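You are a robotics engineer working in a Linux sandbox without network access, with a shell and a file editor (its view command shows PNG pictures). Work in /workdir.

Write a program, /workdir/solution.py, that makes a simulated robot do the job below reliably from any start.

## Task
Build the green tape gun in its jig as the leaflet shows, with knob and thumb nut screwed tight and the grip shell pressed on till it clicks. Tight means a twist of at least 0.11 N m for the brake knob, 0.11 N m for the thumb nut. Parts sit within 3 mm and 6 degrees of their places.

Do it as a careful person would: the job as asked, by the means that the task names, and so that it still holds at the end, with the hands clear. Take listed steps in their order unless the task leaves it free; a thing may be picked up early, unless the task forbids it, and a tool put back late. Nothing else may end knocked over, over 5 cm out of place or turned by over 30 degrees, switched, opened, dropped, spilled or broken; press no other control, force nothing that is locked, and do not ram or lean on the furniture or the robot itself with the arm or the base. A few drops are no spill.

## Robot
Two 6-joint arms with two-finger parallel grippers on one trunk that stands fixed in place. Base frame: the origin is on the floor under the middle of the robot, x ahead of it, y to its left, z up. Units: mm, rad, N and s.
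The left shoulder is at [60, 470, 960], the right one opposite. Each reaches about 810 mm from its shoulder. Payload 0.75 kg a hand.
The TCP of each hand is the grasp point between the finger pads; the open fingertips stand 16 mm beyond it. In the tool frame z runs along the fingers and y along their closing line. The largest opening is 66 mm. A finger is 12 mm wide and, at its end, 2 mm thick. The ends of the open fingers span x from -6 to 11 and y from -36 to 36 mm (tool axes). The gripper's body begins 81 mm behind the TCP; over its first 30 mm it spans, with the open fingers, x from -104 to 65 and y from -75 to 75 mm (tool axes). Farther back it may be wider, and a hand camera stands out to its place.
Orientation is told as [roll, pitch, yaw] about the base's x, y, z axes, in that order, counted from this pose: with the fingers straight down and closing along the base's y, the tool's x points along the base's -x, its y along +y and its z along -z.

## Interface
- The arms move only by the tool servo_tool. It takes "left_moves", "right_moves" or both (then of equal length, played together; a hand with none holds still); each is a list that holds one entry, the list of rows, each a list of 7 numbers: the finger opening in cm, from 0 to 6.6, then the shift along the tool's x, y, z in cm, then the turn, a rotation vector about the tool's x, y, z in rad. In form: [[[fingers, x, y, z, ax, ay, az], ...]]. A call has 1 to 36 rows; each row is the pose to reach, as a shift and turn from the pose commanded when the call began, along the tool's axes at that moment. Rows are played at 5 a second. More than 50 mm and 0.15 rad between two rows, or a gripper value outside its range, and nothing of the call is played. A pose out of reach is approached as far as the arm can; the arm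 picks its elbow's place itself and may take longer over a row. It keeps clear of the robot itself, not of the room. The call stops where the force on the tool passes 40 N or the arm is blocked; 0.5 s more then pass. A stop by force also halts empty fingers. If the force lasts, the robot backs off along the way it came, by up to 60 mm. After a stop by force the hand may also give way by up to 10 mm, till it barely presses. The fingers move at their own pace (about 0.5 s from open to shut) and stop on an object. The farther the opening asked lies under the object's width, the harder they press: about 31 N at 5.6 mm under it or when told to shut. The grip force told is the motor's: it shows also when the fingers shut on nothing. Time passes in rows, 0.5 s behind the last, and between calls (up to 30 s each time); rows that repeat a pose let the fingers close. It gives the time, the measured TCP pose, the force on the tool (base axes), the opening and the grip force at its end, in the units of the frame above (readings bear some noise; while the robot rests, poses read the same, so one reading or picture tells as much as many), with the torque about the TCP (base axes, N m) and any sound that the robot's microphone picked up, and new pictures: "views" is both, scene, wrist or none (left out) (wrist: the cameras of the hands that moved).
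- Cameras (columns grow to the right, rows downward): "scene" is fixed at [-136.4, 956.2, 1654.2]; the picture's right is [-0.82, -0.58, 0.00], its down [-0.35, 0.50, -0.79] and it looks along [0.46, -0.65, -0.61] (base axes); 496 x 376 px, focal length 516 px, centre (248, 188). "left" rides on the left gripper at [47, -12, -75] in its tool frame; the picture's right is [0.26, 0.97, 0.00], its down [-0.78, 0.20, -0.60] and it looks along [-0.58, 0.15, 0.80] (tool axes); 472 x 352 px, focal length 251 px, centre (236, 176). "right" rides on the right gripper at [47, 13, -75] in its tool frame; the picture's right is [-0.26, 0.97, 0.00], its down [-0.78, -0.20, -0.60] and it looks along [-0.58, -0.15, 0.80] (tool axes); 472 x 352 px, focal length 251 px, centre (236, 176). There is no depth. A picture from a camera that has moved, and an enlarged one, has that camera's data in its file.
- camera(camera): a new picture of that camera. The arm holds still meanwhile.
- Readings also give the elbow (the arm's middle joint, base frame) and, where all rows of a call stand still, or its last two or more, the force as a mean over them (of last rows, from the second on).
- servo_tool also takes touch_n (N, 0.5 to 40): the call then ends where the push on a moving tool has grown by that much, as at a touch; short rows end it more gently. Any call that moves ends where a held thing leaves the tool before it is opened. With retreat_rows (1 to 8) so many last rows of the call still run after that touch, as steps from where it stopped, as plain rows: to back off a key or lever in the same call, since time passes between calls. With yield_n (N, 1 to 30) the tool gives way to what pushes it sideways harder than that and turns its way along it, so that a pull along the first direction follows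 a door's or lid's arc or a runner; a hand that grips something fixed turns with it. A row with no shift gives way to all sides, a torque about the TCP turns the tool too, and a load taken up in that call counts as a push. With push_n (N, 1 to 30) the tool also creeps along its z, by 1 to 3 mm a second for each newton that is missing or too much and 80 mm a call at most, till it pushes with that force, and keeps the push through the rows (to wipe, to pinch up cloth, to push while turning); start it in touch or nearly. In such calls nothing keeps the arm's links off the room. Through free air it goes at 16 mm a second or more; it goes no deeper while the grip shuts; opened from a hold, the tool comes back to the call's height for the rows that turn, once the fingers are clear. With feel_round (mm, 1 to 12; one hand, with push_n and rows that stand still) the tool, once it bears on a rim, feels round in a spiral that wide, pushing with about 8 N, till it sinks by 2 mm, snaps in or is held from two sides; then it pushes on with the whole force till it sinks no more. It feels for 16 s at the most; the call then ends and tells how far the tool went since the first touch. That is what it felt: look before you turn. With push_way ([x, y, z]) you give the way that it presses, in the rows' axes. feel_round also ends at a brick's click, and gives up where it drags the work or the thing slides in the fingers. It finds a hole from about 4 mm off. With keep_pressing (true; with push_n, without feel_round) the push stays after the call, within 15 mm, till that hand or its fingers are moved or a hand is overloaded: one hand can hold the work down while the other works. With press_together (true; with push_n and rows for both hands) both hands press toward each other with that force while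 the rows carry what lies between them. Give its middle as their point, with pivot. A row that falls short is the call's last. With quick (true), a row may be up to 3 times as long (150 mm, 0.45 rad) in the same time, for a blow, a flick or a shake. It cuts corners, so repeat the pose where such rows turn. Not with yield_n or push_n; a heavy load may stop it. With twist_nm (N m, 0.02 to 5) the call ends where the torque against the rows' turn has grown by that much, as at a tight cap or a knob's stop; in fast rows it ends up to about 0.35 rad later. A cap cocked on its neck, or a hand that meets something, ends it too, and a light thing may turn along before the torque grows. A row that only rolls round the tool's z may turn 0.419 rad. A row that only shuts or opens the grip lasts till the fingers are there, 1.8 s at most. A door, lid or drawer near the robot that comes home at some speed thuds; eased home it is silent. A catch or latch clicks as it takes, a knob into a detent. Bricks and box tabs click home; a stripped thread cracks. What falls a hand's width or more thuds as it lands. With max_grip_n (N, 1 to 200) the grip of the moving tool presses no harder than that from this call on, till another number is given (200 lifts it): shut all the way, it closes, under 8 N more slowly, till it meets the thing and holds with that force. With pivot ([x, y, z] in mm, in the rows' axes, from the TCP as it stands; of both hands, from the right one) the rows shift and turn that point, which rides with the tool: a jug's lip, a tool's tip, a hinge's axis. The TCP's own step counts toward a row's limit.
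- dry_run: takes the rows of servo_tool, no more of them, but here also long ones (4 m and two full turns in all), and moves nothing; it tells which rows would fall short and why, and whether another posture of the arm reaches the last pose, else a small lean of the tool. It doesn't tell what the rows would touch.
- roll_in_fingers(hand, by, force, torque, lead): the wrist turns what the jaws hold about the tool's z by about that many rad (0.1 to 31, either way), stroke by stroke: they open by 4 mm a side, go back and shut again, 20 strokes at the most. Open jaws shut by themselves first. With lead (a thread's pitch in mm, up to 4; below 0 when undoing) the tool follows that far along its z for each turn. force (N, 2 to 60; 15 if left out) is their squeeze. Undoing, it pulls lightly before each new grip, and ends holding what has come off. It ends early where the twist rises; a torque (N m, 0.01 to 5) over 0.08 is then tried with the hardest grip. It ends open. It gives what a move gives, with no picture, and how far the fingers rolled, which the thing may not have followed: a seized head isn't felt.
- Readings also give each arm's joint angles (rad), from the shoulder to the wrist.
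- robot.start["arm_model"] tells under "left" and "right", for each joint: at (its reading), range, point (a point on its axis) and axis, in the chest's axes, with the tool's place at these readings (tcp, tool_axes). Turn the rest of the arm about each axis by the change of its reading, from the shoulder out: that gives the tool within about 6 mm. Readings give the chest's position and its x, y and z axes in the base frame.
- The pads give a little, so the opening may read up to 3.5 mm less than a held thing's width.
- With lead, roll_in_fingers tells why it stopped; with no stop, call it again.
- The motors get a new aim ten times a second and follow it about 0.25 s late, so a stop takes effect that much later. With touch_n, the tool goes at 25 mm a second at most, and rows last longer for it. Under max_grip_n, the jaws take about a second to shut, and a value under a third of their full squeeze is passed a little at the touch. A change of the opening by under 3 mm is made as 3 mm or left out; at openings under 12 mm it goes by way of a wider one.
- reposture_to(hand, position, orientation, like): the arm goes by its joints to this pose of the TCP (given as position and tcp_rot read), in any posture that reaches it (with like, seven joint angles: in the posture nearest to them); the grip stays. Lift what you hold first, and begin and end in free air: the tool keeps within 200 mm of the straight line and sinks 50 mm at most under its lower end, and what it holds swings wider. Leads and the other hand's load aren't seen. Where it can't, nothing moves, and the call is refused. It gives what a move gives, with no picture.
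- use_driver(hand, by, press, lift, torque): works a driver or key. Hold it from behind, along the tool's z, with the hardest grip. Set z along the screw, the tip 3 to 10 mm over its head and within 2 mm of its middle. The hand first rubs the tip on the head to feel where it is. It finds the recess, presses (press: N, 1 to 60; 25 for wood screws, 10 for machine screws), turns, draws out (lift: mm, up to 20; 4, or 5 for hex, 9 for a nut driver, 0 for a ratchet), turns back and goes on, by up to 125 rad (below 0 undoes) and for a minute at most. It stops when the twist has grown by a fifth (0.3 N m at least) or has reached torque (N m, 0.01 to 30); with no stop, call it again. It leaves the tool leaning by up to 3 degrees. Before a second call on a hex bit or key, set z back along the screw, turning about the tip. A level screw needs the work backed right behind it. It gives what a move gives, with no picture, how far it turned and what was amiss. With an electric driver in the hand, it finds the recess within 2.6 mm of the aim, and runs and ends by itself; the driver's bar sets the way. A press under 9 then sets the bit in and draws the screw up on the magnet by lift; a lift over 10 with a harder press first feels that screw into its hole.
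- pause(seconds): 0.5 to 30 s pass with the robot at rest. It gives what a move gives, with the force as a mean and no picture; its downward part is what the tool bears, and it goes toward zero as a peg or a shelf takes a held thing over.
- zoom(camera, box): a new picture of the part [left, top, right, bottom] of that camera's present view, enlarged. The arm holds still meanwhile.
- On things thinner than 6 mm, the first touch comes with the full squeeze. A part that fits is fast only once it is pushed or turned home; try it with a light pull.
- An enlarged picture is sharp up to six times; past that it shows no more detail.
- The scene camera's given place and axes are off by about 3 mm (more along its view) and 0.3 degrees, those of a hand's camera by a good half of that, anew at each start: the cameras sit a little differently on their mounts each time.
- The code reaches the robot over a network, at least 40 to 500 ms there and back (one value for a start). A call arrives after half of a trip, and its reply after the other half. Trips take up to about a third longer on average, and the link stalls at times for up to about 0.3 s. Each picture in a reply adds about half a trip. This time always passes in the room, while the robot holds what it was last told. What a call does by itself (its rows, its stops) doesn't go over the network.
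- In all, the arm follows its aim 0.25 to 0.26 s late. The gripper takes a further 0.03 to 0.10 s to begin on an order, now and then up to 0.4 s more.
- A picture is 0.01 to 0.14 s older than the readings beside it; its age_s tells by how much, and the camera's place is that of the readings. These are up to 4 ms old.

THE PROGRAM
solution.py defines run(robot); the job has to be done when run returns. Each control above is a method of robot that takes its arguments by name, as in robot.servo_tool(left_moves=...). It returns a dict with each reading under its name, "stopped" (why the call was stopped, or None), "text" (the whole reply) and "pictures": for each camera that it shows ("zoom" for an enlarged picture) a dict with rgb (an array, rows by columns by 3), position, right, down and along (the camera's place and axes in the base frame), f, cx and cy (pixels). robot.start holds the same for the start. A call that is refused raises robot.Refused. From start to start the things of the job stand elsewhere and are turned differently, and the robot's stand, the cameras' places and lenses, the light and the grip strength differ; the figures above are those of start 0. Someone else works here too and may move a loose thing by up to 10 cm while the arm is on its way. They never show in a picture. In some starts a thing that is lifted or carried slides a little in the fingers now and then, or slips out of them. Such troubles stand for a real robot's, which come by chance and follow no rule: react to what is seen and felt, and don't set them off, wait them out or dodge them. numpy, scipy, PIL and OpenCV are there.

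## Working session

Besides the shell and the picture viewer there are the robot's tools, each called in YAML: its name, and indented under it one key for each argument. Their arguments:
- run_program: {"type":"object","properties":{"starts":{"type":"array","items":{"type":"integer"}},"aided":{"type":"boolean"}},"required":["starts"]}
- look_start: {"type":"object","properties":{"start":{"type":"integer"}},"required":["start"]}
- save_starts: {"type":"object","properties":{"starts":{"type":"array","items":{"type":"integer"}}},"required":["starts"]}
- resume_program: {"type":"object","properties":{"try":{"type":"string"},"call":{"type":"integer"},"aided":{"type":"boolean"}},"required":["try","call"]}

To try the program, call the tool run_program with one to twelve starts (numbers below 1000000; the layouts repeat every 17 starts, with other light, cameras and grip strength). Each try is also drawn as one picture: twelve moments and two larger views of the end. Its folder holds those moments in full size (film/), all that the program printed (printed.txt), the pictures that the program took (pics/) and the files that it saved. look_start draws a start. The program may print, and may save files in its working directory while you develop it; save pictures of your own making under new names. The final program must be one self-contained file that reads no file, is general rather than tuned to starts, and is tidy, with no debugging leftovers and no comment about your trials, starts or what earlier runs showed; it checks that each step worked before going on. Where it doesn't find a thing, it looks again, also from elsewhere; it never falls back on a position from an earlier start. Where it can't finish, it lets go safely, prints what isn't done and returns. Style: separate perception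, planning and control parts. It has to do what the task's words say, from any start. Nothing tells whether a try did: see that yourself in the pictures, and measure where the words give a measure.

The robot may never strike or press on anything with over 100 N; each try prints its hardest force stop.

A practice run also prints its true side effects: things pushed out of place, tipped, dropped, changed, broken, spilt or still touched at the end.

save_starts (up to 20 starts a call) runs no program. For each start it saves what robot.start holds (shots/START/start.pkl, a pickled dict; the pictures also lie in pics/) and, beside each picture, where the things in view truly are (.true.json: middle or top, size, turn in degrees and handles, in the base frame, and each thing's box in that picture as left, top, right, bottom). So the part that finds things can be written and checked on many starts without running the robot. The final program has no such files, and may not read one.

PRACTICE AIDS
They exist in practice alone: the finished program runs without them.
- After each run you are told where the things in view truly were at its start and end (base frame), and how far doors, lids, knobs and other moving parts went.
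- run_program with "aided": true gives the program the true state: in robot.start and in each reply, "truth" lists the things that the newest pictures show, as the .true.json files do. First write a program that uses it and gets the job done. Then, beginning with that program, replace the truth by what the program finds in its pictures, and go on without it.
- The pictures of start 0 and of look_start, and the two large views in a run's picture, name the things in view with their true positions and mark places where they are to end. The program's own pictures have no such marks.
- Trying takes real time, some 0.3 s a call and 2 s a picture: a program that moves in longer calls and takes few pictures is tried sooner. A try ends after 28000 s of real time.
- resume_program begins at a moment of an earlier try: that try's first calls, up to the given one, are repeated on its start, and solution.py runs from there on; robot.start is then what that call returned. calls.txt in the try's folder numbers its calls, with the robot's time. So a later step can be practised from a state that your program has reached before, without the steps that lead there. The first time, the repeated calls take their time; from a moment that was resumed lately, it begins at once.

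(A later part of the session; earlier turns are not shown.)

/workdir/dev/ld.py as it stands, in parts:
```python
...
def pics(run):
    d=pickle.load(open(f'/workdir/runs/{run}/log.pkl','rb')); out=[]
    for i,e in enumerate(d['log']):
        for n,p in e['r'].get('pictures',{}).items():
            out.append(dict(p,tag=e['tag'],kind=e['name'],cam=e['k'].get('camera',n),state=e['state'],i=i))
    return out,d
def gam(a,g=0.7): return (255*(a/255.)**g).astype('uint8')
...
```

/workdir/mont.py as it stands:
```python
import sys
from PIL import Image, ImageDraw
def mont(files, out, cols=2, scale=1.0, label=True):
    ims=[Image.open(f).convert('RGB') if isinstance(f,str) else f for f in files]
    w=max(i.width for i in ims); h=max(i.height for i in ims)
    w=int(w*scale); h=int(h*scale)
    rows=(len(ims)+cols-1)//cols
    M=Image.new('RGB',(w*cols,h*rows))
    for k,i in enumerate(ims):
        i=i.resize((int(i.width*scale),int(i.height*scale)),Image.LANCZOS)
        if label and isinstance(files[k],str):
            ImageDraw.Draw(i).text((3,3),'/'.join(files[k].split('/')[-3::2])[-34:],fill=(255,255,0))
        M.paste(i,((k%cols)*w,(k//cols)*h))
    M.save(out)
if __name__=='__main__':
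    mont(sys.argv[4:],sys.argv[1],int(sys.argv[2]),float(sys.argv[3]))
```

```bash
cd /workdir; cat dev/k.py dev/dv.py dev/ld.py dev/pm.py; cat dev/par.json
```

```text
import numpy as np
from scipy.spatial.transform import Rotation as Rot
R0=np.diag([-1.,1,-1])
J=[0,1,3,4,5,6]
def T_(R=None,p=None):
    T=np.eye(4)
    if R is not None: T[:3,:3]=R
    if p is not None: T[:3,3]=p
    return T
inv=np.linalg.inv
def pose(r,h): return T_(Rot.from_euler('xyz',r[h+'_tcp_rot']).as_matrix()@R0,r[h+'_position'])
def rpy(T): return Rot.from_matrix(T[:3,:3]@R0).as_euler('xyz')
def campose(p):
    return T_(Rot.from_matrix(np.array([p['right'],p['down'],p['along']]).T).as_matrix(),p['position'])
def Rz(a): return Rot.from_euler('z',a).as_matrix()
def Ry(a): return Rot.from_euler('y',a).as_matrix()
def Rx(a): return Rot.from_euler('x',a).as_matrix()
L1,L2,L3,OFF=305.94,300.0,199.7,np.arctan2(60,300)
LO=np.array([-3.05,-1.81,0.035,-3.05,-1.83,-3.05]);HI=np.array([3.05,1.22,3.1,3.05,2.19,3.05])
def sg(h): return np.array([-1,1,1,-1,1,-1.]) if h=='left' else np.ones(6)
def sh(h): return np.array([60,470 if h=='left' else -470,960.])
def fk(h,q,frames=False):
    a=np.asarray(q)*sg(h)
    R1=Rz(a[0]); e=sh(h)+R1@Ry(a[1]+OFF)@[0,0,L1]
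    R2=R1@Ry(a[1]+a[2]); w=e+R2@[0,0,L2]
    R=R2@Rz(a[3])@Ry(a[4])@Rz(a[5])
    return T_(R,w+R@[0,0,L3])
def ik(h,T):
    w=T[:3,3]-T[:3,2]*L3-sh(h); d=np.linalg.norm(w)
    if d>L1+L2-2: return None
    az=np.arctan2(w[1],w[0]); el=np.arctan2(np.hypot(w[0],w[1]),w[2])
    a=np.arccos((L1**2+d*d-L2**2)/(2*L1*d)); b=np.arccos((L2**2+d*d-L1**2)/(2*L2*d))
    q2=el-a-OFF; q4=el+b-q2
    M=(Rz(az)@Ry(q2+q4)).T@T[:3,:3]
    e=Rot.from_matrix(M).as_euler('ZYZ')
    q=np.array([az,q2,q4,*e])*sg(h)
    return q if (q>LO).all() and (q<HI).all() else None
if __name__=='__main__':
    import pickle
    np.set_printoptions(precision=3,suppress=True)
    L=pickle.load(open('runs/003_start0/log.pkl','rb'))
    for r in (L[0][2],L[12][2]):
      for h in ('left','right'):
        q=np.array(r[h+'_joint angles'])[J]; print(q,ik(h,pose(r,h)), (inv(fk(h,q))@pose(r,h))[:3,3])
    for s in (0,3):
      st=pickle.load(open(f'shots/{s}/start.pkl','rb'))
      for h in ('left','right'): print((inv(pose(st,h))@campose(st['pictures'][h]))[:3])
import numpy as np, pickle, time
from k import *
CAM={'left':T_(Rot.from_rotvec([-31.14,-23.97,72.45],degrees=True).as_matrix(),[47.2,-12.4,-74.6]),
     'right':T_(Rot.from_rotvec([-25.64,-33.36,100.78],degrees=True).as_matrix(),[47.1,12.6,-75.4])}
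class Dev:
    def __init__(s,robot):
        s.robot=robot; s.r=robot.start; s.log=[]; s.truth={}
        s.note(robot.start)
    def note(s,r):
        for t in r.get('truth',[]): s.truth[t['name']]=t
    def call(s,name,tag=None,**k):
        r=getattr(s.robot,name)(**k); s.note(r)
        if 'left_position' in r: s.r=r
        s.log.append(dict(name=name,k=k,r=r,tag=tag,state={a:b for a,b in s.r.items() if a not in('pictures','truth','text','arm_model')}))
        return r
    def rel(s,h,D,grip=6.6,step=35,extra=1,**k):
        t=D[:3,3]; w=Rot.from_matrix(D[:3,:3]).as_rotvec()
        n=int(max(1,np.ceil(np.linalg.norm(t)/step),np.ceil(np.linalg.norm(w)/0.13)))
        rows=[[grip,*(t*i/n/10),*(w*i/n)] for i in list(range(1,n+1))+[n]*extra]
        return s.call('servo_tool',**{h+'_moves':[[[float(x) for x in r] for r in rows]]},**k)
    def goto(s,h,T,n=1,**k):
        for i in range(n): r=s.rel(h,inv(pose(s.r,h))@T,**k)
        return r
    def repost(s,h,T):
        q=ik(h,T); like=[q[0],q[1],0.,*q[2:]]
        return s.call('reposture_to',hand=h,position=[float(x) for x in T[:3,3]],orientation=[float(x) for x in rpy(T)],like=[float(x) for x in like])
    def save(s,f='log.pkl'):
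        pickle.dump(dict(start=s.robot.start,log=s.log,truth=s.truth),open(f,'wb'))
def tool(p,az,tilt,roll=0):
    return T_(Rz(np.radians(az))@Ry(-np.radians(tilt))@R0@Rz(np.radians(roll)),p)
def lookpose(h,target,az,tilt,d,px=(236,125),roll=0):
    T=tool([0,0,0],az,tilt,roll); C=T@CAM[h]; ray=np.array([(px[0]-236)/250.8,(px[1]-176)/250.8,1]); ray/=np.linalg.norm(ray)
    T[:3,3]=np.array(target)-C[:3,3]-C[:3,:3]@ray*d
    return T
import pickle,sys,numpy as np
sys.path.insert(0,'/workdir'); sys.path.insert(0,'/workdir/dev')
from k import *
from PIL import Image
from mont import mont
np.set_printoptions(precision=2,suppress=True,linewidth=200)
def pics(run):
    d=pickle.load(open(f'/workdir/runs/{run}/log.pkl','rb')); out=[]
    for i,e in enumerate(d['log']):
        for n,p in e['r'].get('pictures',{}).items():
            out.append(dict(p,tag=e['tag'],kind=e['name'],cam=e['k'].get('camera',n),state=e['state'],i=i))
    return out,d
def gam(a,g=0.7): return (255*(a/255.)**g).astype('uint8')
import cv2, json
def rectify(p,C,z,x0,x1,y0,y1,s=5,org=(0,0,0),grid=10):
    """plan view: right = -y, up = +x"""
    xs=np.arange(x1,x0,-1/s); ys=np.arange(y1,y0,-1/s)
    X,Y=np.meshgrid(xs,ys,indexing='ij'); W=np.stack([X,Y,X*0+z],-1)+org
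    c=(W-C[:3,3])@C[:3,:3]
    u=p['f']*c[...,0]/c[...,2]+p['cx']-.5; v=p['f']*c[...,1]/c[...,2]+p['cy']-.5
    im=cv2.remap(gam(p['rgb'],.8),u.astype('f4'),v.astype('f4'),cv2.INTER_CUBIC)
    for x in range(int(np.ceil(x0/grid))*grid,x1,grid):
        cv2.putText(im,str(x),(0,int((x1-x)*s)+4),0,.35,(255,255,0))
        for y in range(int(np.ceil(y0/grid))*grid,y1,grid):
            cv2.circle(im,(int((y1-y)*s),int((x1-x)*s)),1,(255,0,0),-1)
    for y in range(int(np.ceil(y0/grid))*grid,y1,grid): cv2.putText(im,str(y),(int((y1-y)*s)-10,10),0,.35,(255,255,0))
    return im
def loadpic(f):
    p=json.load(open(f[:-4]+'.json')); p['rgb']=np.array(Image.open(f).convert('RGB')); return p
# parametric models for bundle adjustment
import itertools, cv2, numpy as np, json, os
from scipy.spatial.transform import Rotation
from scipy.ndimage import gaussian_filter1d
COLOUR_NAMES=['open','wood','table','blue','plate','steel','green','black','red','card','felt','rubber','white','yellow','brass','finger','hole','paper']
for f in ('10_geometry','20_shapes','30_fit'): exec(open(f'/workdir/src/{f}.py').read())
PAR=dict(p0x=78.5,p0y=65.5,p1x=66.5,p1y=100,p2x=30.3,p2y=107.3,p3x=-61,p3y=68,p4x=-51.7,p4y=17.5,p5x=-23.7,p5y=-20.5,p6x=61,p6y=-20.5,pr=6,pt=3,
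 ax=45.8,ay=73.5,ar=4,ah=66,atr=3,atop=78,
 mx=-31.2,my=23.5,mang=118,msp=35,mr=4,mh=55,mtop=78,gr=3,gh=55,gtr=2,gtop=63,sq=7,sang=118,
 bx=42,by=-12.3,bl=30.5,bw=9.5,bh=27,hx=42,hy=-73,hz0=13,hz1=28,pegy=34,pegr=3,pegh=5,pegx=0,
 lx=12,ly=10.5,la=118,ll=36,lw=9,
 j0x=73,j0y=24,j0a=79,j1x=-17,j1y=92,j1a=24,j2x=-60,j2y=42,j2a=100,j3x=-41,j3y=-4,j3a=126,jl=31,jw=6.5,jh=6,
 kx=42,ky=-99.5,kl=55,kw=15,kh=13,kt=8,kh2=22,
 BL=260,BW=700,BH=14,
 sL=56,sA=14.5,sB=16.5,sC=16,sw0=14.5,swa=1.2,swp=27,swf=0,sH=15,srad=3)
if os.path.exists('/workdir/dev/par.json'): PAR.update(json.load(open('/workdir/dev/par.json')))
def handle_outline(P):
    # x along the handle away from the plate (-y of board), y = +x of board
    t=np.linspace(-1,1,9); L=P['sL']
    back=np.c_[-t*L,P['sB']+(P['sA']-P['sC'])/2*t+((P['sA']+P['sC'])/2-P['sB'])*t*t]
    u=np.r_[-L,np.linspace(-49,49,22),L]
    front=np.c_[u,-P['sw0']-P['swa']*np.cos(2*np.pi*(u-P['swf'])/P['swp'])]
    o=np.r_[front,back]; r=np.zeros(len(o)); r[[0,len(u)-1,len(u),-1]]=P['srad']
    return rounded(o,r,2)
def frame(P):
    S=[prism(rounded([[P[f'p{i}x'],P[f'p{i}y']] for i in range(7)],P['pr']),0,P['pt'],'plate')]
    z=P['pt']
    S.append(lathe([(P['ar'],z),(P['ar'],P['ah']),(P['atr'],P['ah']+.01),(P['atr'],P['atop']-1.5),(P['atr']-1,P['atop'])],'steel',(P['ax'],P['ay']),16))
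    d=np.array([np.cos(np.radians(P['mang'])),np.sin(np.radians(P['mang']))])*P['msp']; m=np.array([P['mx'],P['my']])
    S.append(lathe([(P['mr'],z),(P['mr'],P['mh']),(P['atr'],P['mh']+.01),(P['atr'],P['mtop']-1.5),(P['atr']-1,P['mtop'])],'steel',m,16))
    tip=[(P['gtr'],P['gh']+.01),(P['gtr'],P['gtop']-1.5),(P['gtr']-1,P['gtop'])]
    S.append(lathe([(P['gr'],z),(P['gr'],P['gh'])]+tip,'steel',m-d,16))
    S.append(prism(rectangle(P['sq'],P['sq'],m+d,P['sang']),z,P['gh'],'steel')); S.append(lathe(tip,'steel',m+d,16))
    S.append(prism(rectangle(P['bl'],P['bw'],(P['bx'],P['by'])),z,P['bh'],'plate'))
    H=rigid(rot_z(-90),[P['hx'],P['hy'],0])
    S.append(prism(handle_outline(P),P['hz0'],P['hz1'],'green').moved(H))
    for s in (-1,1): S.append(lathe([(P['pegr'],P['hz1']),(P['pegr'],P['hz1']+P['pegh']-1),(P['pegr']-1,P['hz1']+P['pegh'])],'green',(s*P['pegy'],P['pegx']),12).moved(H))
    S.append(decal(rectangle(P['ll'],P['lw'],(P['lx'],P['ly']),P['la']),z,'paper'))
    return S
def board(P):
    S=[prism(rectangle(P['BL'],P['BW']),-P['BH'],0,'wood')]
    for i in range(4): S.append(prism(rectangle(P['jl'],P['jw'],(P[f'j{i}x'],P[f'j{i}y']),P[f'j{i}a']),0,P['jh'],'blue'))
    S.append(prism(rectangle(P['kl'],P['kw'],(P['kx'],P['ky'])),0,P['kh'],'blue'))
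    for s in (-1,1): S.append(prism(rectangle(P['kt'],P['kw'],(P['kx']+s*(P['kl']-P['kt'])/2,P['ky'])),P['kh'],P['kh2'],'blue'))
    return S
def jig(P): return frame(P)+board(P)
def overlay(shot,bodies,others=(),traces=None,scale=2,g=.8):
    im=cv2.resize((255*(shot.rgb/255)**g).astype('uint8'),None,fx=scale,fy=scale,interpolation=cv2.INTER_CUBIC)
    allb=list(bodies)+list(others)
    for b in bodies:
        ids=visible_edges(shot,b,allb,spacing=3,limit=3000)
        for p in shot.project(apply(shot.relative(b),b.mesh.points[ids])):
            x,y=np.round((p+.5)*scale-.5).astype(int); im[max(y,0):y+1,max(x,0):x+1]=(255,0,255)
            if scale>1.5: im[max(y,0):y+2,max(x,0):x+2]=(255,0,255)
    return im
def coarse_turn(shot,bodies,others,deg=7,rolls=(-4,-2,0,2,4)):
    """search camera rotation by oriented gradient correlation"""
    k=max(1,shot.f/300); small=cv2.resize(shot.log,None,fx=1/k,fy=1/k,interpolation=cv2.INTER_AREA); f=shot.f/k
    small=cv2.GaussianBlur(small,(0,0),1.)
    gx=cv2.Sobel(small,-1,1,0)/8; gy=cv2.Sobel(small,-1,0,1)/8
    xx=(gx*gx).sum(2);yy=(gy*gy).sum(2);xy=(gx*gy).sum(2); n=xx+yy+3*.03**2
    F=np.dstack([(xx-yy)/n,2*xy/n]); F=cv2.GaussianBlur(F,(0,0),1.)
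    R=int(np.radians(deg)*f); F=cv2.copyMakeBorder(F,R+20,R+20,R+20,R+20,cv2.BORDER_CONSTANT)
    W=[];Tn=[]
    for b in bodies:
        ids=visible_edges(shot,b,list(bodies)+list(others)); p=shot.relative(b)
        W.append(apply(p,b.mesh.points[ids])); Tn.append(apply(p,b.mesh.points[ids]+.1*b.mesh.tangents[ids]))
    W=np.concatenate(W);Tn=np.concatenate(Tn); best=None
    if len(W)<10: return 0
    c=unit(unit(W).mean(0))
    for roll in rolls:
        Rr=rotation(c*np.radians(roll)); p=shot.project(W@Rr.T); t=unit(shot.project(Tn@Rr.T)-p); o=np.c_[t[:,1]**2-t[:,0]**2,-2*t[:,0]*t[:,1]]
        q=np.clip(np.round((p+.5)/k-.5).astype(int)+20,0,np.array(small.shape[1::-1])+38); S=np.zeros((2*R+1,2*R+1))
        for (x,y),oo in zip(q,o): S+=F[y:y+2*R+1,x:x+2*R+1]@oo
        y,x=np.unravel_index(S.argmax(),S.shape)
        if best is None or S.max()>best[0]: best=(S.max(),Rr,np.array([x-R,y-R])*k)
    c2=shot.rays(shot.project(c*100)+best[2]); Rr=rotation_between(c,c2)@best[1]
    shot.camera.pose=shot.camera.pose@rigid(Rr.T)
    return best[0]/len(W)
PAR={**dict(wR=17,wr=4.6,wH=4, hF=44,hFt=3,hD=35.5,hDi=33,hDh=50,hB=10,hBh=61,hb=4.5,hRib=37.5,
 rR=51,rC=41,rI=38,rH=48, nR=15,nH=16,nc=2, uR=15,uH=51.5,ur=4.5,uc=.8, gR=7,gH=51.5,gi=3.7,
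 tT=14,tH=51.5,tb=8,tL=44,tB0=3,tB1=49,tt=1.6, cL=98,cW=28,cH=7,cr=7,c0=3.6,c1=2.6,c2=2.6,
 mR=12,mH=12,mc=7,mch=3,mi=3.6, iL=70,iW=14,ix=0,iy=2,sH=15,
 f_ti=0.3,f_to=1.5,f_tl=-2.1,f_th=7.9,f_z=16,f_i1=4.2,f_o1=24.7,f_l1=-21,f_h1=19,
 q0x=-60,q0y=-225,q0h=16,q0r=2.5,q1x=-60,q1y=-160,q2x=-50,q2y=-300,q2h=16,q2s=6,cbx=25,cby=-255,cbs=18,cbl=44,cbw=8,cbh=8,cbt=7,cbu=12),**PAR}
def washer(P): return [lathe([(P['wR'],0),(P['wR'],P['wH'])],'felt',sides=32),decal(circle(P['wr']),P['wH'],'hole'),decal(circle(P['wr']),0,'hole',-1)]
def hub(P): return [lathe([(P['hF'],0),(P['hF'],P['hFt']),(P['hD'],P['hFt']+.01),(P['hD'],P['hDh']),(P['hDi'],P['hDh']+.01),(P['hDi'],P['hFt']),(P['hB'],P['hFt']+.01),(P['hB'],P['hBh'])],'black',sides=48),decal(circle(P['hb']),P['hBh'],'hole')]
def roll(P): return [lathe([(P['rI'],0),(P['rC'],0),(P['rR'],0),(P['rR'],P['rH']),(P['rC'],P['rH']),(P['rI'],P['rH']),(P['rI'],0)],['open','card','red','red','red','card','card','open'],sides=48)]
def knob(P): return [lathe([(P['nR'],0),(P['nR'],P['nH']-P['nc']),(P['nR']-P['nc'],P['nH'])],'green',sides=32)]
def rubber(P): return [lathe([(P['uR'],0),(P['uR'],P['uH'])],'rubber',sides=32),decal(circle(P['ur']),P['uH'],'hole'),decal(circle(P['ur']),0,'hole',-1)]
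def guide(P): return [lathe([(P['gR'],0),(P['gR'],P['gH'])],'white'),decal(circle(P['gi']),P['gH'],'hole'),decal(circle(P['gi']),0,'hole',-1)]
def wiper(P): return [prism(rectangle(P['tT'],P['tT']),0,P['tH'],'yellow'),prism(rectangle(P['tL']-P['tT']/2,P['tt'],((P['tL']+P['tT']/2)/2,0)),P['tB0'],P['tB1'],'yellow'),decal(rectangle(P['tb'],P['tb']),P['tH'],'hole'),decal(rectangle(P['tb'],P['tb']),0,'hole',-1)]
def cheek(P): return [prism(rounded(rectangle(P['cL'],P['cW']),P['cr']),0,P['cH'],'green')]+[decal(circle(P[c],(x,0),16),P['cH'],'hole') for c,x in(('c0',0),('c1',35),('c2',-35))]
def nut(P): return [lathe([(P['mc'],0),(P['mc'],P['mch']),(P['mR'],P['mch']+.01),(P['mR'],P['mH'])],'brass'),decal(circle(P['mi']),P['mH'],'hole'),decal(circle(P['mi']),0,'hole',-1)]
def shell(P): return [prism(handle_outline(P),0,P['sH'],'green'),decal(rectangle(P['iL'],P['iW'],(P['ix'],P['iy'])),P['sH'],'rubber')]
def pegs(P):
    S=[lathe([(P['q0r'],0),(P['q0r'],P['q0h'])],'blue',(P['q0x'],P['q0y']),12),prism(rectangle(P['q2s'],P['q2s'],(P['q2x'],P['q2y'])),0,P['q2h'],'blue')]
    for s in(-1,1):
        S.append(prism(rectangle(P['cbl'],P['cbw'],(P['cbx'],P['cby']+s*P['cbs'])),0,P['cbh'],'blue'))
    return S
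def finger(P,side):
    def ring(z,lo,hi,i,o):
        return level(np.array([[hi,o],[lo,o],[lo,i],[hi,i]] if side>0 else [[hi,-i],[lo,-i],[lo,-o],[hi,-o]]),z)
    tip=Solid([ring(-35,P['f_l1'],P['f_h1'],P['f_i1'],P['f_o1']),ring(P['f_z'],P['f_tl'],P['f_th'],P['f_ti'],P['f_to'])],['open','finger','finger'])
    back=Solid([ring(-81,-20,20,8.5,28),ring(-62,-22,22,7,28),ring(-59,-26,27.5,6.5,28),ring(-53,-28.5,29.5,6,28),ring(-46,-28,27,5.2,27.5),ring(-40,-24,21.5,4.7,26.5),ring(-35,P['f_l1'],P['f_h1'],P['f_i1'],P['f_o1'])],'finger',False)
    return [tip,back]
def fingers(P,w): return [s.moved(rigid(None,[0,side*w/2,0])) for side in(1,-1) for s in finger(P,side)]
PARTS={'felt washer':(washer,4),'tape hub':(hub,61),'red tape roll':(roll,48),'brake knob':(knob,16),'rubber roller':(rubber,52),'guide roller':(guide,52),'tape wiper':(wiper,52),'cheek plate':(cheek,7),'thumb nut':(nut,12),'grip shell':(shell,15)}
{"wR": 16.998666608094485, "wr": 4.647752661919038, "wH": 3.5162129938979927, "hF": 43.9312019409607, "hFt": 1.9575140656012888, "hD": 34.969856888571414, "hDi": 32.058199770179826, "hDh": 47.8906098206382, "hB": 10.920217269855312, "hBh": 59.36139935488278, "hb": 4.376791547201305, "hRib": 37.5, "rR": 50.933818056738424, "rC": 41.19100290036124, "rI": 38.118144628558774, "rH": 47.72368723642379, "nR": 14.35277778350506, "nH": 16.37084814075242, "nc": 2.087580419627431, "uR": 15.006112819831035, "uH": 49.78528366613851, "ur": 4.376158350666662, "uc": 0.8, "gR": 7.008237571639279, "gH": 50.62794861878564, "gi": 3.272058679006229, "tT": 13.520960330579426, "tH": 51.895868011193585, "tb": 9.381084637333446, "tL": 44.05990926349402, "tB0": 2.1518856742902943, "tB1": 49.745740367415344, "tt": 0.026379110094298358, "cL": 97.96569232853264, "cW": 28.12177715847621, "cH": 6.948187100263032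, "cr": 6.943103397785847, "c0": 3.1332109730501667, "c1": 2.1625986355631333, "c2": 2.6, "mR": 11.98147764471999, "mH": 11.551943447374576, "mc": 6.903410271449056, "mch": 2.7301235929494427, "mi": 3.4128695671984657, "iL": 69.46207453297622, "iW": 15.730218416497483, "ix": 7.703533534006466, "iy": -0.005428290399176583, "sH": 13.388023250429727, "f_ti": -0.06403044857315661, "f_to": 1.0002048657101654, "f_tl": -1.3597291608399518, "f_th": 8.647447438321732, "f_z": 16, "f_i1": 5.165267947357, "f_o1": 24.76502695227878, "f_l1": -20.109898741298554, "f_h1": 18.41401446025909, "q0x": -59.79057751831388, "q0y": -225.15092612173103, "q0h": 13.003990969111536, "q0r": 2.817220166780582, "q1x": -60, "q1y": -160, "q2x": -44.79302773842988, "q2y": -300.28409944772386, "q2h": 13.171700288337528, "q2s": 5.96206489495729, "cbx": 25.602890649601186, "cby": -255.22128788639904, "cbs": 18.018136094333613, "cbl": 39.72759598667108, "cbw": 7.47104623323695, "cbh": 7.269716606221844, "cbt": 7, "cbu": 12, "p0x": 78.40747370748868, "p0y": 67.52166243779962, "p1x": 66.38796855925001, "p1y": 101.59010508869021, "p2x": 31.344498980796587, "p2y": 107.55366983855072, "p3x": -60.66916889684366, "p3y": 67.56439686703933, "p4x": -52.55136403562613, "p4y": 17.186020088802014, "p5x": -22.59458813406812, "p5y": -20.677916569002086, "p6x": 61.51109584838702, "p6y": -20.6757436168212, "pr": 7.585242825343976, "pt": 2.673246834754355, "ax": 45.607628821644745, "ay": 75.5337998426351, "ar": 3.9476767264576846, "ah": 66.23539092108038, "atr": 2.9155285769131174, "atop": 78.03861313450696, "mx": -32.68250942953289, "my": 25.31096750428816, "mang": 118.02506317733571, "msp": 35.16029089302898, "mr": 3.929174045580313, "mh": 54.78723655754365, "mtop": 74.35130009031852, "gr": 2.936214150168618, "gh": 54.6483885481026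, "gtr": 1.9634667198380737, "gtop": 61.36095678526136, "sq": 6.397659630972586, "sang": 117.64458307071662, "bx": 41.60820853950751, "by": -11.560122187654365, "bl": 31.65264753959068, "bw": 8.996237780398632, "bh": 27.277517762325132, "hx": 41.8613768909554, "hy": -72.91400664558698, "hz0": 13.25428529584014, "hz1": 26.8699706481761, "pegy": 34.08114364079919, "pegr": 2.9795542238207564, "pegh": 6, "pegx": 0.18547943584467833, "lx": 11.606178243065116, "ly": 11.30482764532763, "la": 117.99709901998727, "ll": 36, "lw": 9, "j0x": 74.44718570570943, "j0y": 22.53316317754412, "j0a": 78.90524535897478, "j1x": -16.47228085397411, "j1y": 91.71114067263159, "j1a": 23.510805878602543, "j2x": -61.210197746704374, "j2y": 41.7539598021201, "j2a": 98.94178514780992, "j3x": -41.215572173640425, "j3y": -4.492703932367664, "j3a": 128.18887212725747, "jl": 29.591653696511585, "jw": 7.667486353754924, "jh": 5.360414209794831, "kx": 37.70956159355267, "ky": -103.00124818498692, "kl": 45.96026888870504, "kw": 15.273787767163444, "kh": 11.650639530049181, "kt": 8.017756332705062, "kh2": 20.42315169626425, "BL": 260, "BW": 700, "BH": 14, "sL": 55.70142963546854, "sA": 13.907524960827109, "sB": 17.02197519265281, "sC": 16.09969345839301, "sw0": 15.532598334820403, "swa": 1.228619561669627, "swp": 27.734548400886112, "swf": 2.013097640547368, "srad": 2.6656795109110876}
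```

View /workdir/start0/pics/000_scene.png

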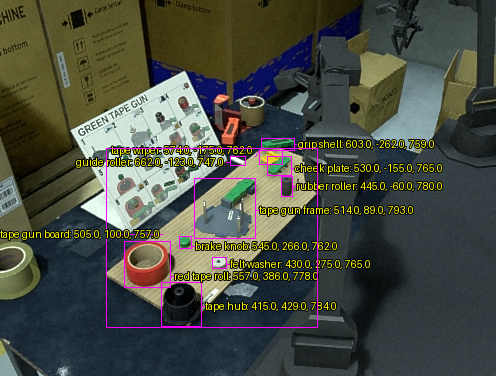

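View /workdir/runs/002_start0/pics/005_zoom.png

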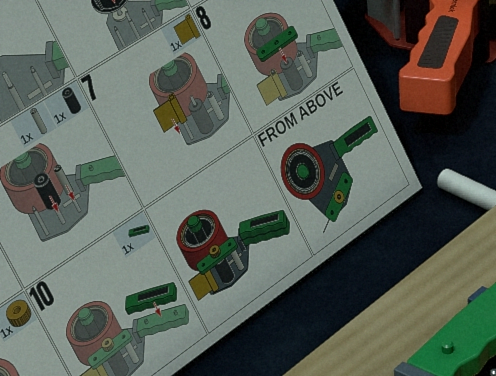

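```bash
cd /workdir; python3 - <<'E'
import json,glob,pickle
for s in range(17):
    T={}
    for f in glob.glob(f'shots/{s}/pics/*.true.json'):
        d=json.load(open(f))
        L=d if isinstance(d,list) else d.get('things',d)
        for t in L: T[t['name']]=t
    if s==0: print(list(T)); print(T['tape hub'])
    b=[T[k] for k in T if 'board' in k or 'jig' in k]
    bc=b[0]['centre'] if b else [0,0,0]
    print(s,bc[:2],' '.join(f"{k.split()[-1] if 'roller' not in k else k.split()[0]}({t['centre'][0]-bc[0]:.0f},{t['centre'][1]-bc[1]:.0f},{t['centre'][2]-754:.0f}|{t.get('tilt',0):.0f})" for k,t in T.items() if k in('tape hub','red tape roll','brake knob','rubber roller','guide roller','tape wiper','thumb nut','grip shell')))
E
```

```text
['felt washer', 'tape hub', 'red tape roll', 'rubber roller', 'guide roller', 'tape wiper', 'cheek plate', 'brake knob', 'grip shell', 'tape gun board', 'tape gun frame']
{'name': 'tape hub', 'centre': [415.0, 429.0, 784.0], 'size': [88.0, 88.0, 61.0], 'yaw': 94.0, 'tilt': 0, 'foot_top_z': [754.0, 815.0], 'box': [364, 154, 392, 171]}
0 [505.0, 100.0] hub(-90,329,30|0) roll(52,286,24|0) rubber(-60,-160,26|0) guide(157,-223,-7|90) wiper(69,-275,8|88) knob(40,166,8|0) shell(98,-362,5|12)
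1 [555.0, -50.0] hub(-176,150,16|0) roll(137,323,20|12) rubber(-63,-185,26|0) guide(2,-162,26|0) wiper(-27,-331,5|90) knob(20,159,8|0) nut(-162,37,-8|180) shell(137,-310,5|25)
2 [505.0, 0.0] hub(-168,214,24|11) roll(82,321,24|0) rubber(-18,-164,26|0) guide(-63,-192,26|0) wiper(28,-386,-9|90) knob(85,225,8|0) nut(-106,14,6|0) shell(95,-255,7|0)
3 [505.0, 0.0] hub(-92,371,26|14) roll(77,359,22|15) rubber(42,-170,26|0) guide(-60,-225,26|0) wiper(-26,-355,3|110) knob(73,163,8|0) nut(-117,37,6|0) shell(109,-294,7|0)
4 [555.0, -50.0] hub(-75,277,30|0) roll(93,373,20|12) rubber(-29,-166,26|0) guide(-60,-225,26|0) wiper(26,-357,2|61) knob(120,-101,8|0) nut(-115,35,6|0) shell(115,-286,7|0)
5 [505.0, 50.0] hub(-143,339,28|17) roll(117,337,21|13) rubber(126,-163,26|0) guide(14,-161,26|0) wiper(58,-363,11|3) knob(114,184,8|0) nut(-165,139,-8|0) shell(141,-292,3|26)
6 [555.0, -50.0] hub(-129,12,30|0) roll(47,361,22|14) rubber(45,-163,26|0) guide(-39,-190,26|0) wiper(-8,-337,5|90) knob(83,183,8|0) nut(-95,-286,6|0) shell(95,-255,7|0)
7 [555.0, -50.0] hub(-178,140,23|9) roll(53,333,24|0) rubber(-60,-160,26|0) guide(-54,-210,26|0) wiper(-22,-351,3|90) knob(107,152,8|0) nut(-175,-113,-8|0) shell(80,-369,3|90)
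8 [505.0, 100.0] hub(-102,335,30|0) roll(43,327,24|0) rubber(88,-164,26|0) guide(47,-180,26|0) wiper(-51,-329,7|90) knob(5,178,8|0) nut(-121,57,6|0) shell(127,-329,7|0)
9 [555.0, -50.0] hub(-108,267,30|0) roll(69,232,24|0) rubber(-60,-160,26|0) guide(70,-182,26|0) wiper(16,-364,-1|90) knob(-28,163,8|0) nut(-115,108,6|0) shell(99,-348,7|0)
10 [555.0, 50.0] hub(-60,275,30|0) roll(78,307,24|0) rubber(-4,-163,26|0) guide(104,-179,26|0) wiper(126,-301,5|90) knob(52,175,8|0) nut(-96,-284,6|0) shell(-53,-363,1|32)
11 [555.0, 0.0] hub(-105,270,30|0) roll(73,317,24|0) rubber(-60,-160,26|0) guide(98,-123,26|0) wiper(23,-350,5|90) knob(-9,161,8|0) nut(-158,-255,-8|0) shell(119,-258,7|0)
12 [555.0, -50.0] hub(-102,319,30|0) roll(48,361,22|14) rubber(98,-223,26|0) guide(-15,-223,26|0) wiper(-50,-334,5|90) knob(76,189,8|0) nut(-145,204,-2|90) shell(109,-334,7|0)
13 [555.0, -50.0] hub(-108,364,28|16) roll(76,310,24|0) rubber(-60,-160,26|0) guide(27,-158,26|0) wiper(-11,-256,9|90) knob(61,161,8|0) nut(-113,-13,6|0) shell(111,-324,7|0)
14 [555.0, 50.0] hub(-147,46,27|15) roll(-29,346,24|0) rubber(-60,-160,26|0) guide(-20,-216,26|0) wiper(22,-371,11|3) knob(106,163,8|0) nut(-90,-347,6|0) shell(145,-338,1|33)
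15 [555.0, -50.0] hub(-98,273,30|0) roll(69,368,21|13) rubber(-47,-175,26|0) guide(155,-136,7|66) wiper(-65,-300,25|3) knob(55,178,8|0) nut(-168,20,-8|0) shell(112,-233,7|0)
16 [555.0, -50.0] hub(-174,188,16|0) roll(150,312,20|12) rubber(123,-86,26|0) guide(-16,-152,26|0) wiper(47,-350,5|90) knob(121,151,8|0) nut(-175,-66,-8|0) shell(-52,-358,6|13)
```

```bash
cd /workdir; python3 - <<'E'
import json,glob,pickle,numpy as np
S={}
for s in range(17):
    st=pickle.load(open(f'shots/{s}/start.pkl','rb'))
    if s in(0,1,5,9): print(s,st['chest position'],st['arm_model']['left'][0]['point'] if isinstance(st['arm_model']['left'],list) else str(st['arm_model']['left'])[:300],st['left_position'],st['right_position'],st['pictures']['left']['f'])
    for f in glob.glob(f'shots/{s}/pics/*.true.json'):
        d=json.load(open(f)); L=d if isinstance(d,list) else d.get('things',d)
        for t in L: S.setdefault(t['name'],set()).add(tuple(t['size']))
for k,v in S.items(): print(k,sorted(v)[:3],len(v))
E
cat dev/t8.py | head -40; cat mont.py
```

```text
0 [-0.0, -0.1, 960.0] {'at': [1.04545, 0.19164, 0.00017, 1.2425, 0.0, 1.72194, 1.04214], 'range': [[-3.05433, 3.05433], [-1.81514, 1.22173], [0.0, 0.0], [0.03491, 3.10669], [-3.05433, 3.05433], [-1.8326, 2.19911], [-3.05433, 3.05433]], 'point': [[60.0, 470.0, -48.1], [60.0, 470.0, 0.0], [60.0, 470.0, 0.0], [118.0, 370.0, [265.7, 115.4, 1084.4] [421.5, -762.7, 961.6] 250.8
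1 [-0.0, 0.1, 960.0] {'at': [1.06133, 0.32411, 0.0, 1.13586, 0.00105, 1.69629, 1.0554], 'range': [[-3.05433, 3.05433], [-1.81514, 1.22173], [0.0, 0.0], [0.03491, 3.10669], [-3.05433, 3.05433], [-1.8326, 2.19911], [-3.05433, 3.05433]], 'point': [[60.0, 470.0, -48.0], [60.0, 470.0, 0.0], [60.0, 470.0, 0.0], [134.1, 337.3, [278.0, 79.4, 1058.6] [319.5, -149.9, 1043.4] 250.8
5 [-0.1, 0.0, 960.0] {'at': [0.6922, 0.0672, 0.0, 1.41633, 0.0007, 1.67237, 0.68853], 'range': [[-3.05433, 3.05433], [-1.81514, 1.22173], [0.0, 0.0], [0.03491, 3.10669], [-3.05433, 3.05433], [-1.8326, 2.19911], [-3.05433, 3.05433]], 'point': [[60.0, 470.0, -48.1], [60.0, 470.0, 0.0], [60.0, 470.0, 0.0], [121.2, 419.2, 2 [349.3, 230.1, 1081.8] [361.8, -667.9, 964.3] 250.8
from ba import *
from dv import CAM
from scipy.optimize import least_squares
cams=pickle.load(open('cams.pkl','rb'))
for run in ('004_start1','004_start8'):
  for h in CAM:
    D=[(s,c) for r,hh,s,c,sp in cams if r==run and hh==h]
    Q=np.array([ik(h,pose(s,h)) for s,c in D])
    E=np.array([difference(inv(pose(s,h))@c@inv(CAM[h]),np.eye(4)) for s,c in D])*[1,1,1,57.3,57.3,57.3]
    print(run,h,len(D),'tool-frame err mean',E.mean(0),'sd',E.std(0))
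    def grav(q):
        a=q*sg(h); u=np.sin(a[1]+OFF); f=np.sin(a[1]+a[2]); T=fk(h,q); t=T[:3,2]; r=Rz(a[0])[:,0]; R2=Rz(a[0])@Ry(a[1]+a[2])
        ax5=R2[:,2]; ax6=(R2@Rz(a[3]))[:,1]; m=np.cross(t,[0,0,-1])
        return u,f,t@r,m@ax5*sg(h)[3],m@ax6
    G=np.array([grav(q) for q in Q])
    def res(x,mode):
        out=[]
        for (s,c),q,g in zip(D,Q,G):
            dq=x[:6].copy()*(mode[0])
            if mode[2]: dq+=[0,x[12]*g[0]+x[13]*g[1],x[14]*g[1]+x[15]*g[2],x[16]*g[3],x[17]*g[4],0]
            T=fk(h,q+dq)@nudged(np.eye(4),x[6:12]*mode[1])
            if mode[3]: T=nudged(rigid(None,sh(h)),x[18:24])@rigid(None,-sh(h))@T
            out.append(difference(c@inv(CAM[h]),T)*[1,1,1,150,150,150])
        return np.r_[np.ravel(out),x*np.r_[[10]*6,[.1]*3,[5]*3,[10]*6,[.1]*3,[20]*3]]
    for mode in ((0,1,0,0),(1,1,0,0),(1,1,1,0),(1,1,1,1)):
        r=least_squares(res,np.zeros(24),args=(mode,)); e=r.fun[:-24].reshape(-1,6)
        print('  ',mode,'rms',np.sqrt((e**2).mean(0))*[1,1,1,.38,.38,.38],'| dq',r.x[:6]*57.3,'tool',r.x[6:12]*[1,1,1,57.3,57.3,57.3],'g',r.x[12:18]*57.3) if mode[0] else print('  ',mode,np.sqrt((e**2).mean(0))*[1,1,1,.38,.38,.38])
import sys
from PIL import Image, ImageDraw
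def mont(files, out, cols=2, scale=1.0, label=True):
    ims=[Image.open(f).convert('RGB') if isinstance(f,str) else f for f in files]
    w=max(i.width for i in ims); h=max(i.height for i in ims)
    w=int(w*scale); h=int(h*scale)
    rows=(len(ims)+cols-1)//cols
    M=Image.new('RGB',(w*cols,h*rows))
    for k,i in enumerate(ims):
        i=i.resize((int(i.width*scale),int(i.height*scale)),Image.LANCZOS)
        if label and isinstance(files[k],str):
            ImageDraw.Draw(i).text((3,3),'/'.join(files[k].split('/')[-3::2])[-34:],fill=(255,255,0))
        M.paste(i,((k%cols)*w,(k//cols)*h))
    M.save(out)
if __name__=='__main__':
    mont(sys.argv[4:],sys.argv[1],int(sys.argv[2]),float(sys.argv[3]))Traceback (most recent call last):
  File "<stdin>", line 8, in <module>
KeyError: 'size'
```

```bash
cd /workdir; python3 - <<'E'
import sys; sys.path.insert(0,'dev')
from ld import *
P,d=pics('004_start8')
print([(i,p['tag'],p['kind']) for i,p in enumerate(P)])
E
```

```text
[(0, None, 'camera'), (1, None, 'camera'), (2, None, 'camera'), (3, 'tape hub', 'camera'), (4, 'tape hub', 'zoom'), (5, 'tape hub', 'camera'), (6, 'tape hub', 'zoom'), (7, 'tape hub', 'camera'), (8, 'tape hub', 'zoom'), (9, 'tape hub', 'camera'), (10, 'tape hub', 'zoom'), (11, 'red tape roll', 'camera'), (12, 'red tape roll', 'zoom'), (13, 'red tape roll', 'camera'), (14, 'red tape roll', 'zoom'), (15, 'red tape roll', 'camera'), (16, 'red tape roll', 'zoom'), (17, 'red tape roll', 'camera'), (18, 'red tape roll', 'zoom'), (19, 'brake knob', 'camera'), (20, 'brake knob', 'zoom'), (21, 'brake knob', 'camera'), (22, 'brake knob', 'zoom'), (23, 'brake knob', 'camera'), (24, 'brake knob', 'zoom'), (25, 'brake knob', 'camera'), (26, 'brake knob', 'zoom'), (27, 'felt washer', 'camera'), (28, 'felt washer',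 'zoom'), (29, 'felt washer', 'camera'), (30, 'felt washer', 'zoom'), (31, 'felt washer', 'camera'), (32, 'felt washer', 'zoom'), (33, 'felt washer', 'camera'), (34, 'felt washer', 'zoom'), (35, 'axle', 'camera'), (36, 'axle', 'zoom'), (37, 'axle', 'camera'), (38, 'axle', 'zoom'), (39, 'axle', 'camera'), (40, 'axle', 'zoom'), (41, 'thumb nut', 'camera'), (42, 'thumb nut', 'zoom'), (43, 'thumb nut', 'camera'), (44, 'thumb nut', 'zoom'), (45, 'thumb nut', 'camera'), (46, 'thumb nut', 'zoom'), (47, 'thumb nut', 'camera'), (48, 'thumb nut', 'zoom'), (49, 'posts', 'camera'), (50, 'posts', 'zoom'), (51, 'posts', 'camera'), (52, 'posts', 'zoom'), (53, 'posts', 'camera'), (54, 'posts', 'zoom'), (55, 'posts', 'camera'), (56, 'posts', 'zoom'), (57, 'frameA', 'camera'), (58, 'frameA', 'zoom'), (59, 'frameA', 'camera'), (60, 'frameA', 'zoom'), (61, 'frameA', 'camera'), (62, 'frameA', 'zoom'), (63, 'frameB', 'camera'), (64, 'frameB', 'zoom'), (65, 'frameB', 'camera'), (66, 'frameB', 'zoom'), (67, 'frameB', 'camera'), (68, 'frameB', 'zoom'), (69, 'axle', 'camera'), (70, 'axle', 'zoom'), (71, 'posts', 'camera'), (72, 'posts', 'zoom'), (73, 'frameA', 'camera'), (74, 'frameA', 'zoom'), (75, 'frameB', 'camera'), (76, 'frameB', 'zoom'), (77, 'frameB', 'camera'), (78, 'frameB', 'zoom'), (79, 'rubber roller', 'camera'), (80, 'rubber roller', 'zoom'), (81, 'rubber roller', 'camera'), (82, 'rubber roller', 'zoom'), (83, 'guide roller', 'camera'), (84, 'guide roller', 'zoom'), (85, 'guide roller', 'camera'), (86, 'guide roller', 'zoom'), (87, 'guide roller', 'camera'), (88, 'guide roller', 'zoom'), (89, 'cheek plate', 'camera'), (90, 'cheek plate', 'zoom'), (91, 'cheek plate', 'camera'), (92, 'cheek plate', 'zoom'), (93, 'cheek plate', 'camera'), (94, 'cheek plate', 'zoom'), (95, 'tape wiper',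 'camera'), (96, 'tape wiper', 'zoom'), (97, 'tape wiper', 'camera'), (98, 'tape wiper', 'zoom'), (99, 'tape wiper', 'camera'), (100, 'tape wiper', 'zoom'), (101, 'tape wiper', 'camera'), (102, 'tape wiper', 'zoom'), (103, 'grip shell', 'camera'), (104, 'grip shell', 'zoom'), (105, 'grip shell', 'camera'), (106, 'grip shell', 'zoom'), (107, 'grip shell', 'camera'), (108, 'grip shell', 'zoom')]
```

```bash
cd /workdir; python3 - <<'E'
import json,glob,pickle,numpy as np
S={}
for s in range(17):
    for f in glob.glob(f'shots/{s}/pics/*.true.json'):
        d=json.load(open(f)); L=d if isinstance(d,list) else d.get('things',d)
        for t in L: S.setdefault(t['name'],set()).add(tuple(t.get('size',())))
for k,v in S.items(): print(k,sorted(v)[:3],len(v))
import sys; sys.path.insert(0,'dev')
from ld import *
P,d=pics('004_start8')
mont([Image.fromarray(gam(P[i]['rgb'],.7)) for i in (4,8,12,20,24,28,42,46,80,86,90,96,100,104,50,36)],'tmp/m.png',4,0.8)
E
```

```text
felt washer [(34.0, 34.0, 4.0)] 1
tape hub [(88.0, 88.0, 61.0)] 1
red tape roll [(102.0, 102.0, 48.0)] 1
rubber roller [(30.0, 30.0, 52.0)] 1
guide roller [(14.0, 14.0, 52.0)] 1
tape wiper [(51.0, 14.0, 52.0)] 1
cheek plate [(98.0, 28.0, 7.0)] 1
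brake knob [(30.0, 30.0, 16.0)] 1
grip shell [(112.0, 33.0, 15.0)] 1
tape gun board [(700.0, 260.0, 35.0)] 1
tape gun frame [(236.0, 138.0, 78.0)] 1
thumb nut [(24.0, 24.0, 12.0)] 1
orange gun brake knob [()] 1
clear tape roll [(116.0, 116.0, 72.0)] 1
```

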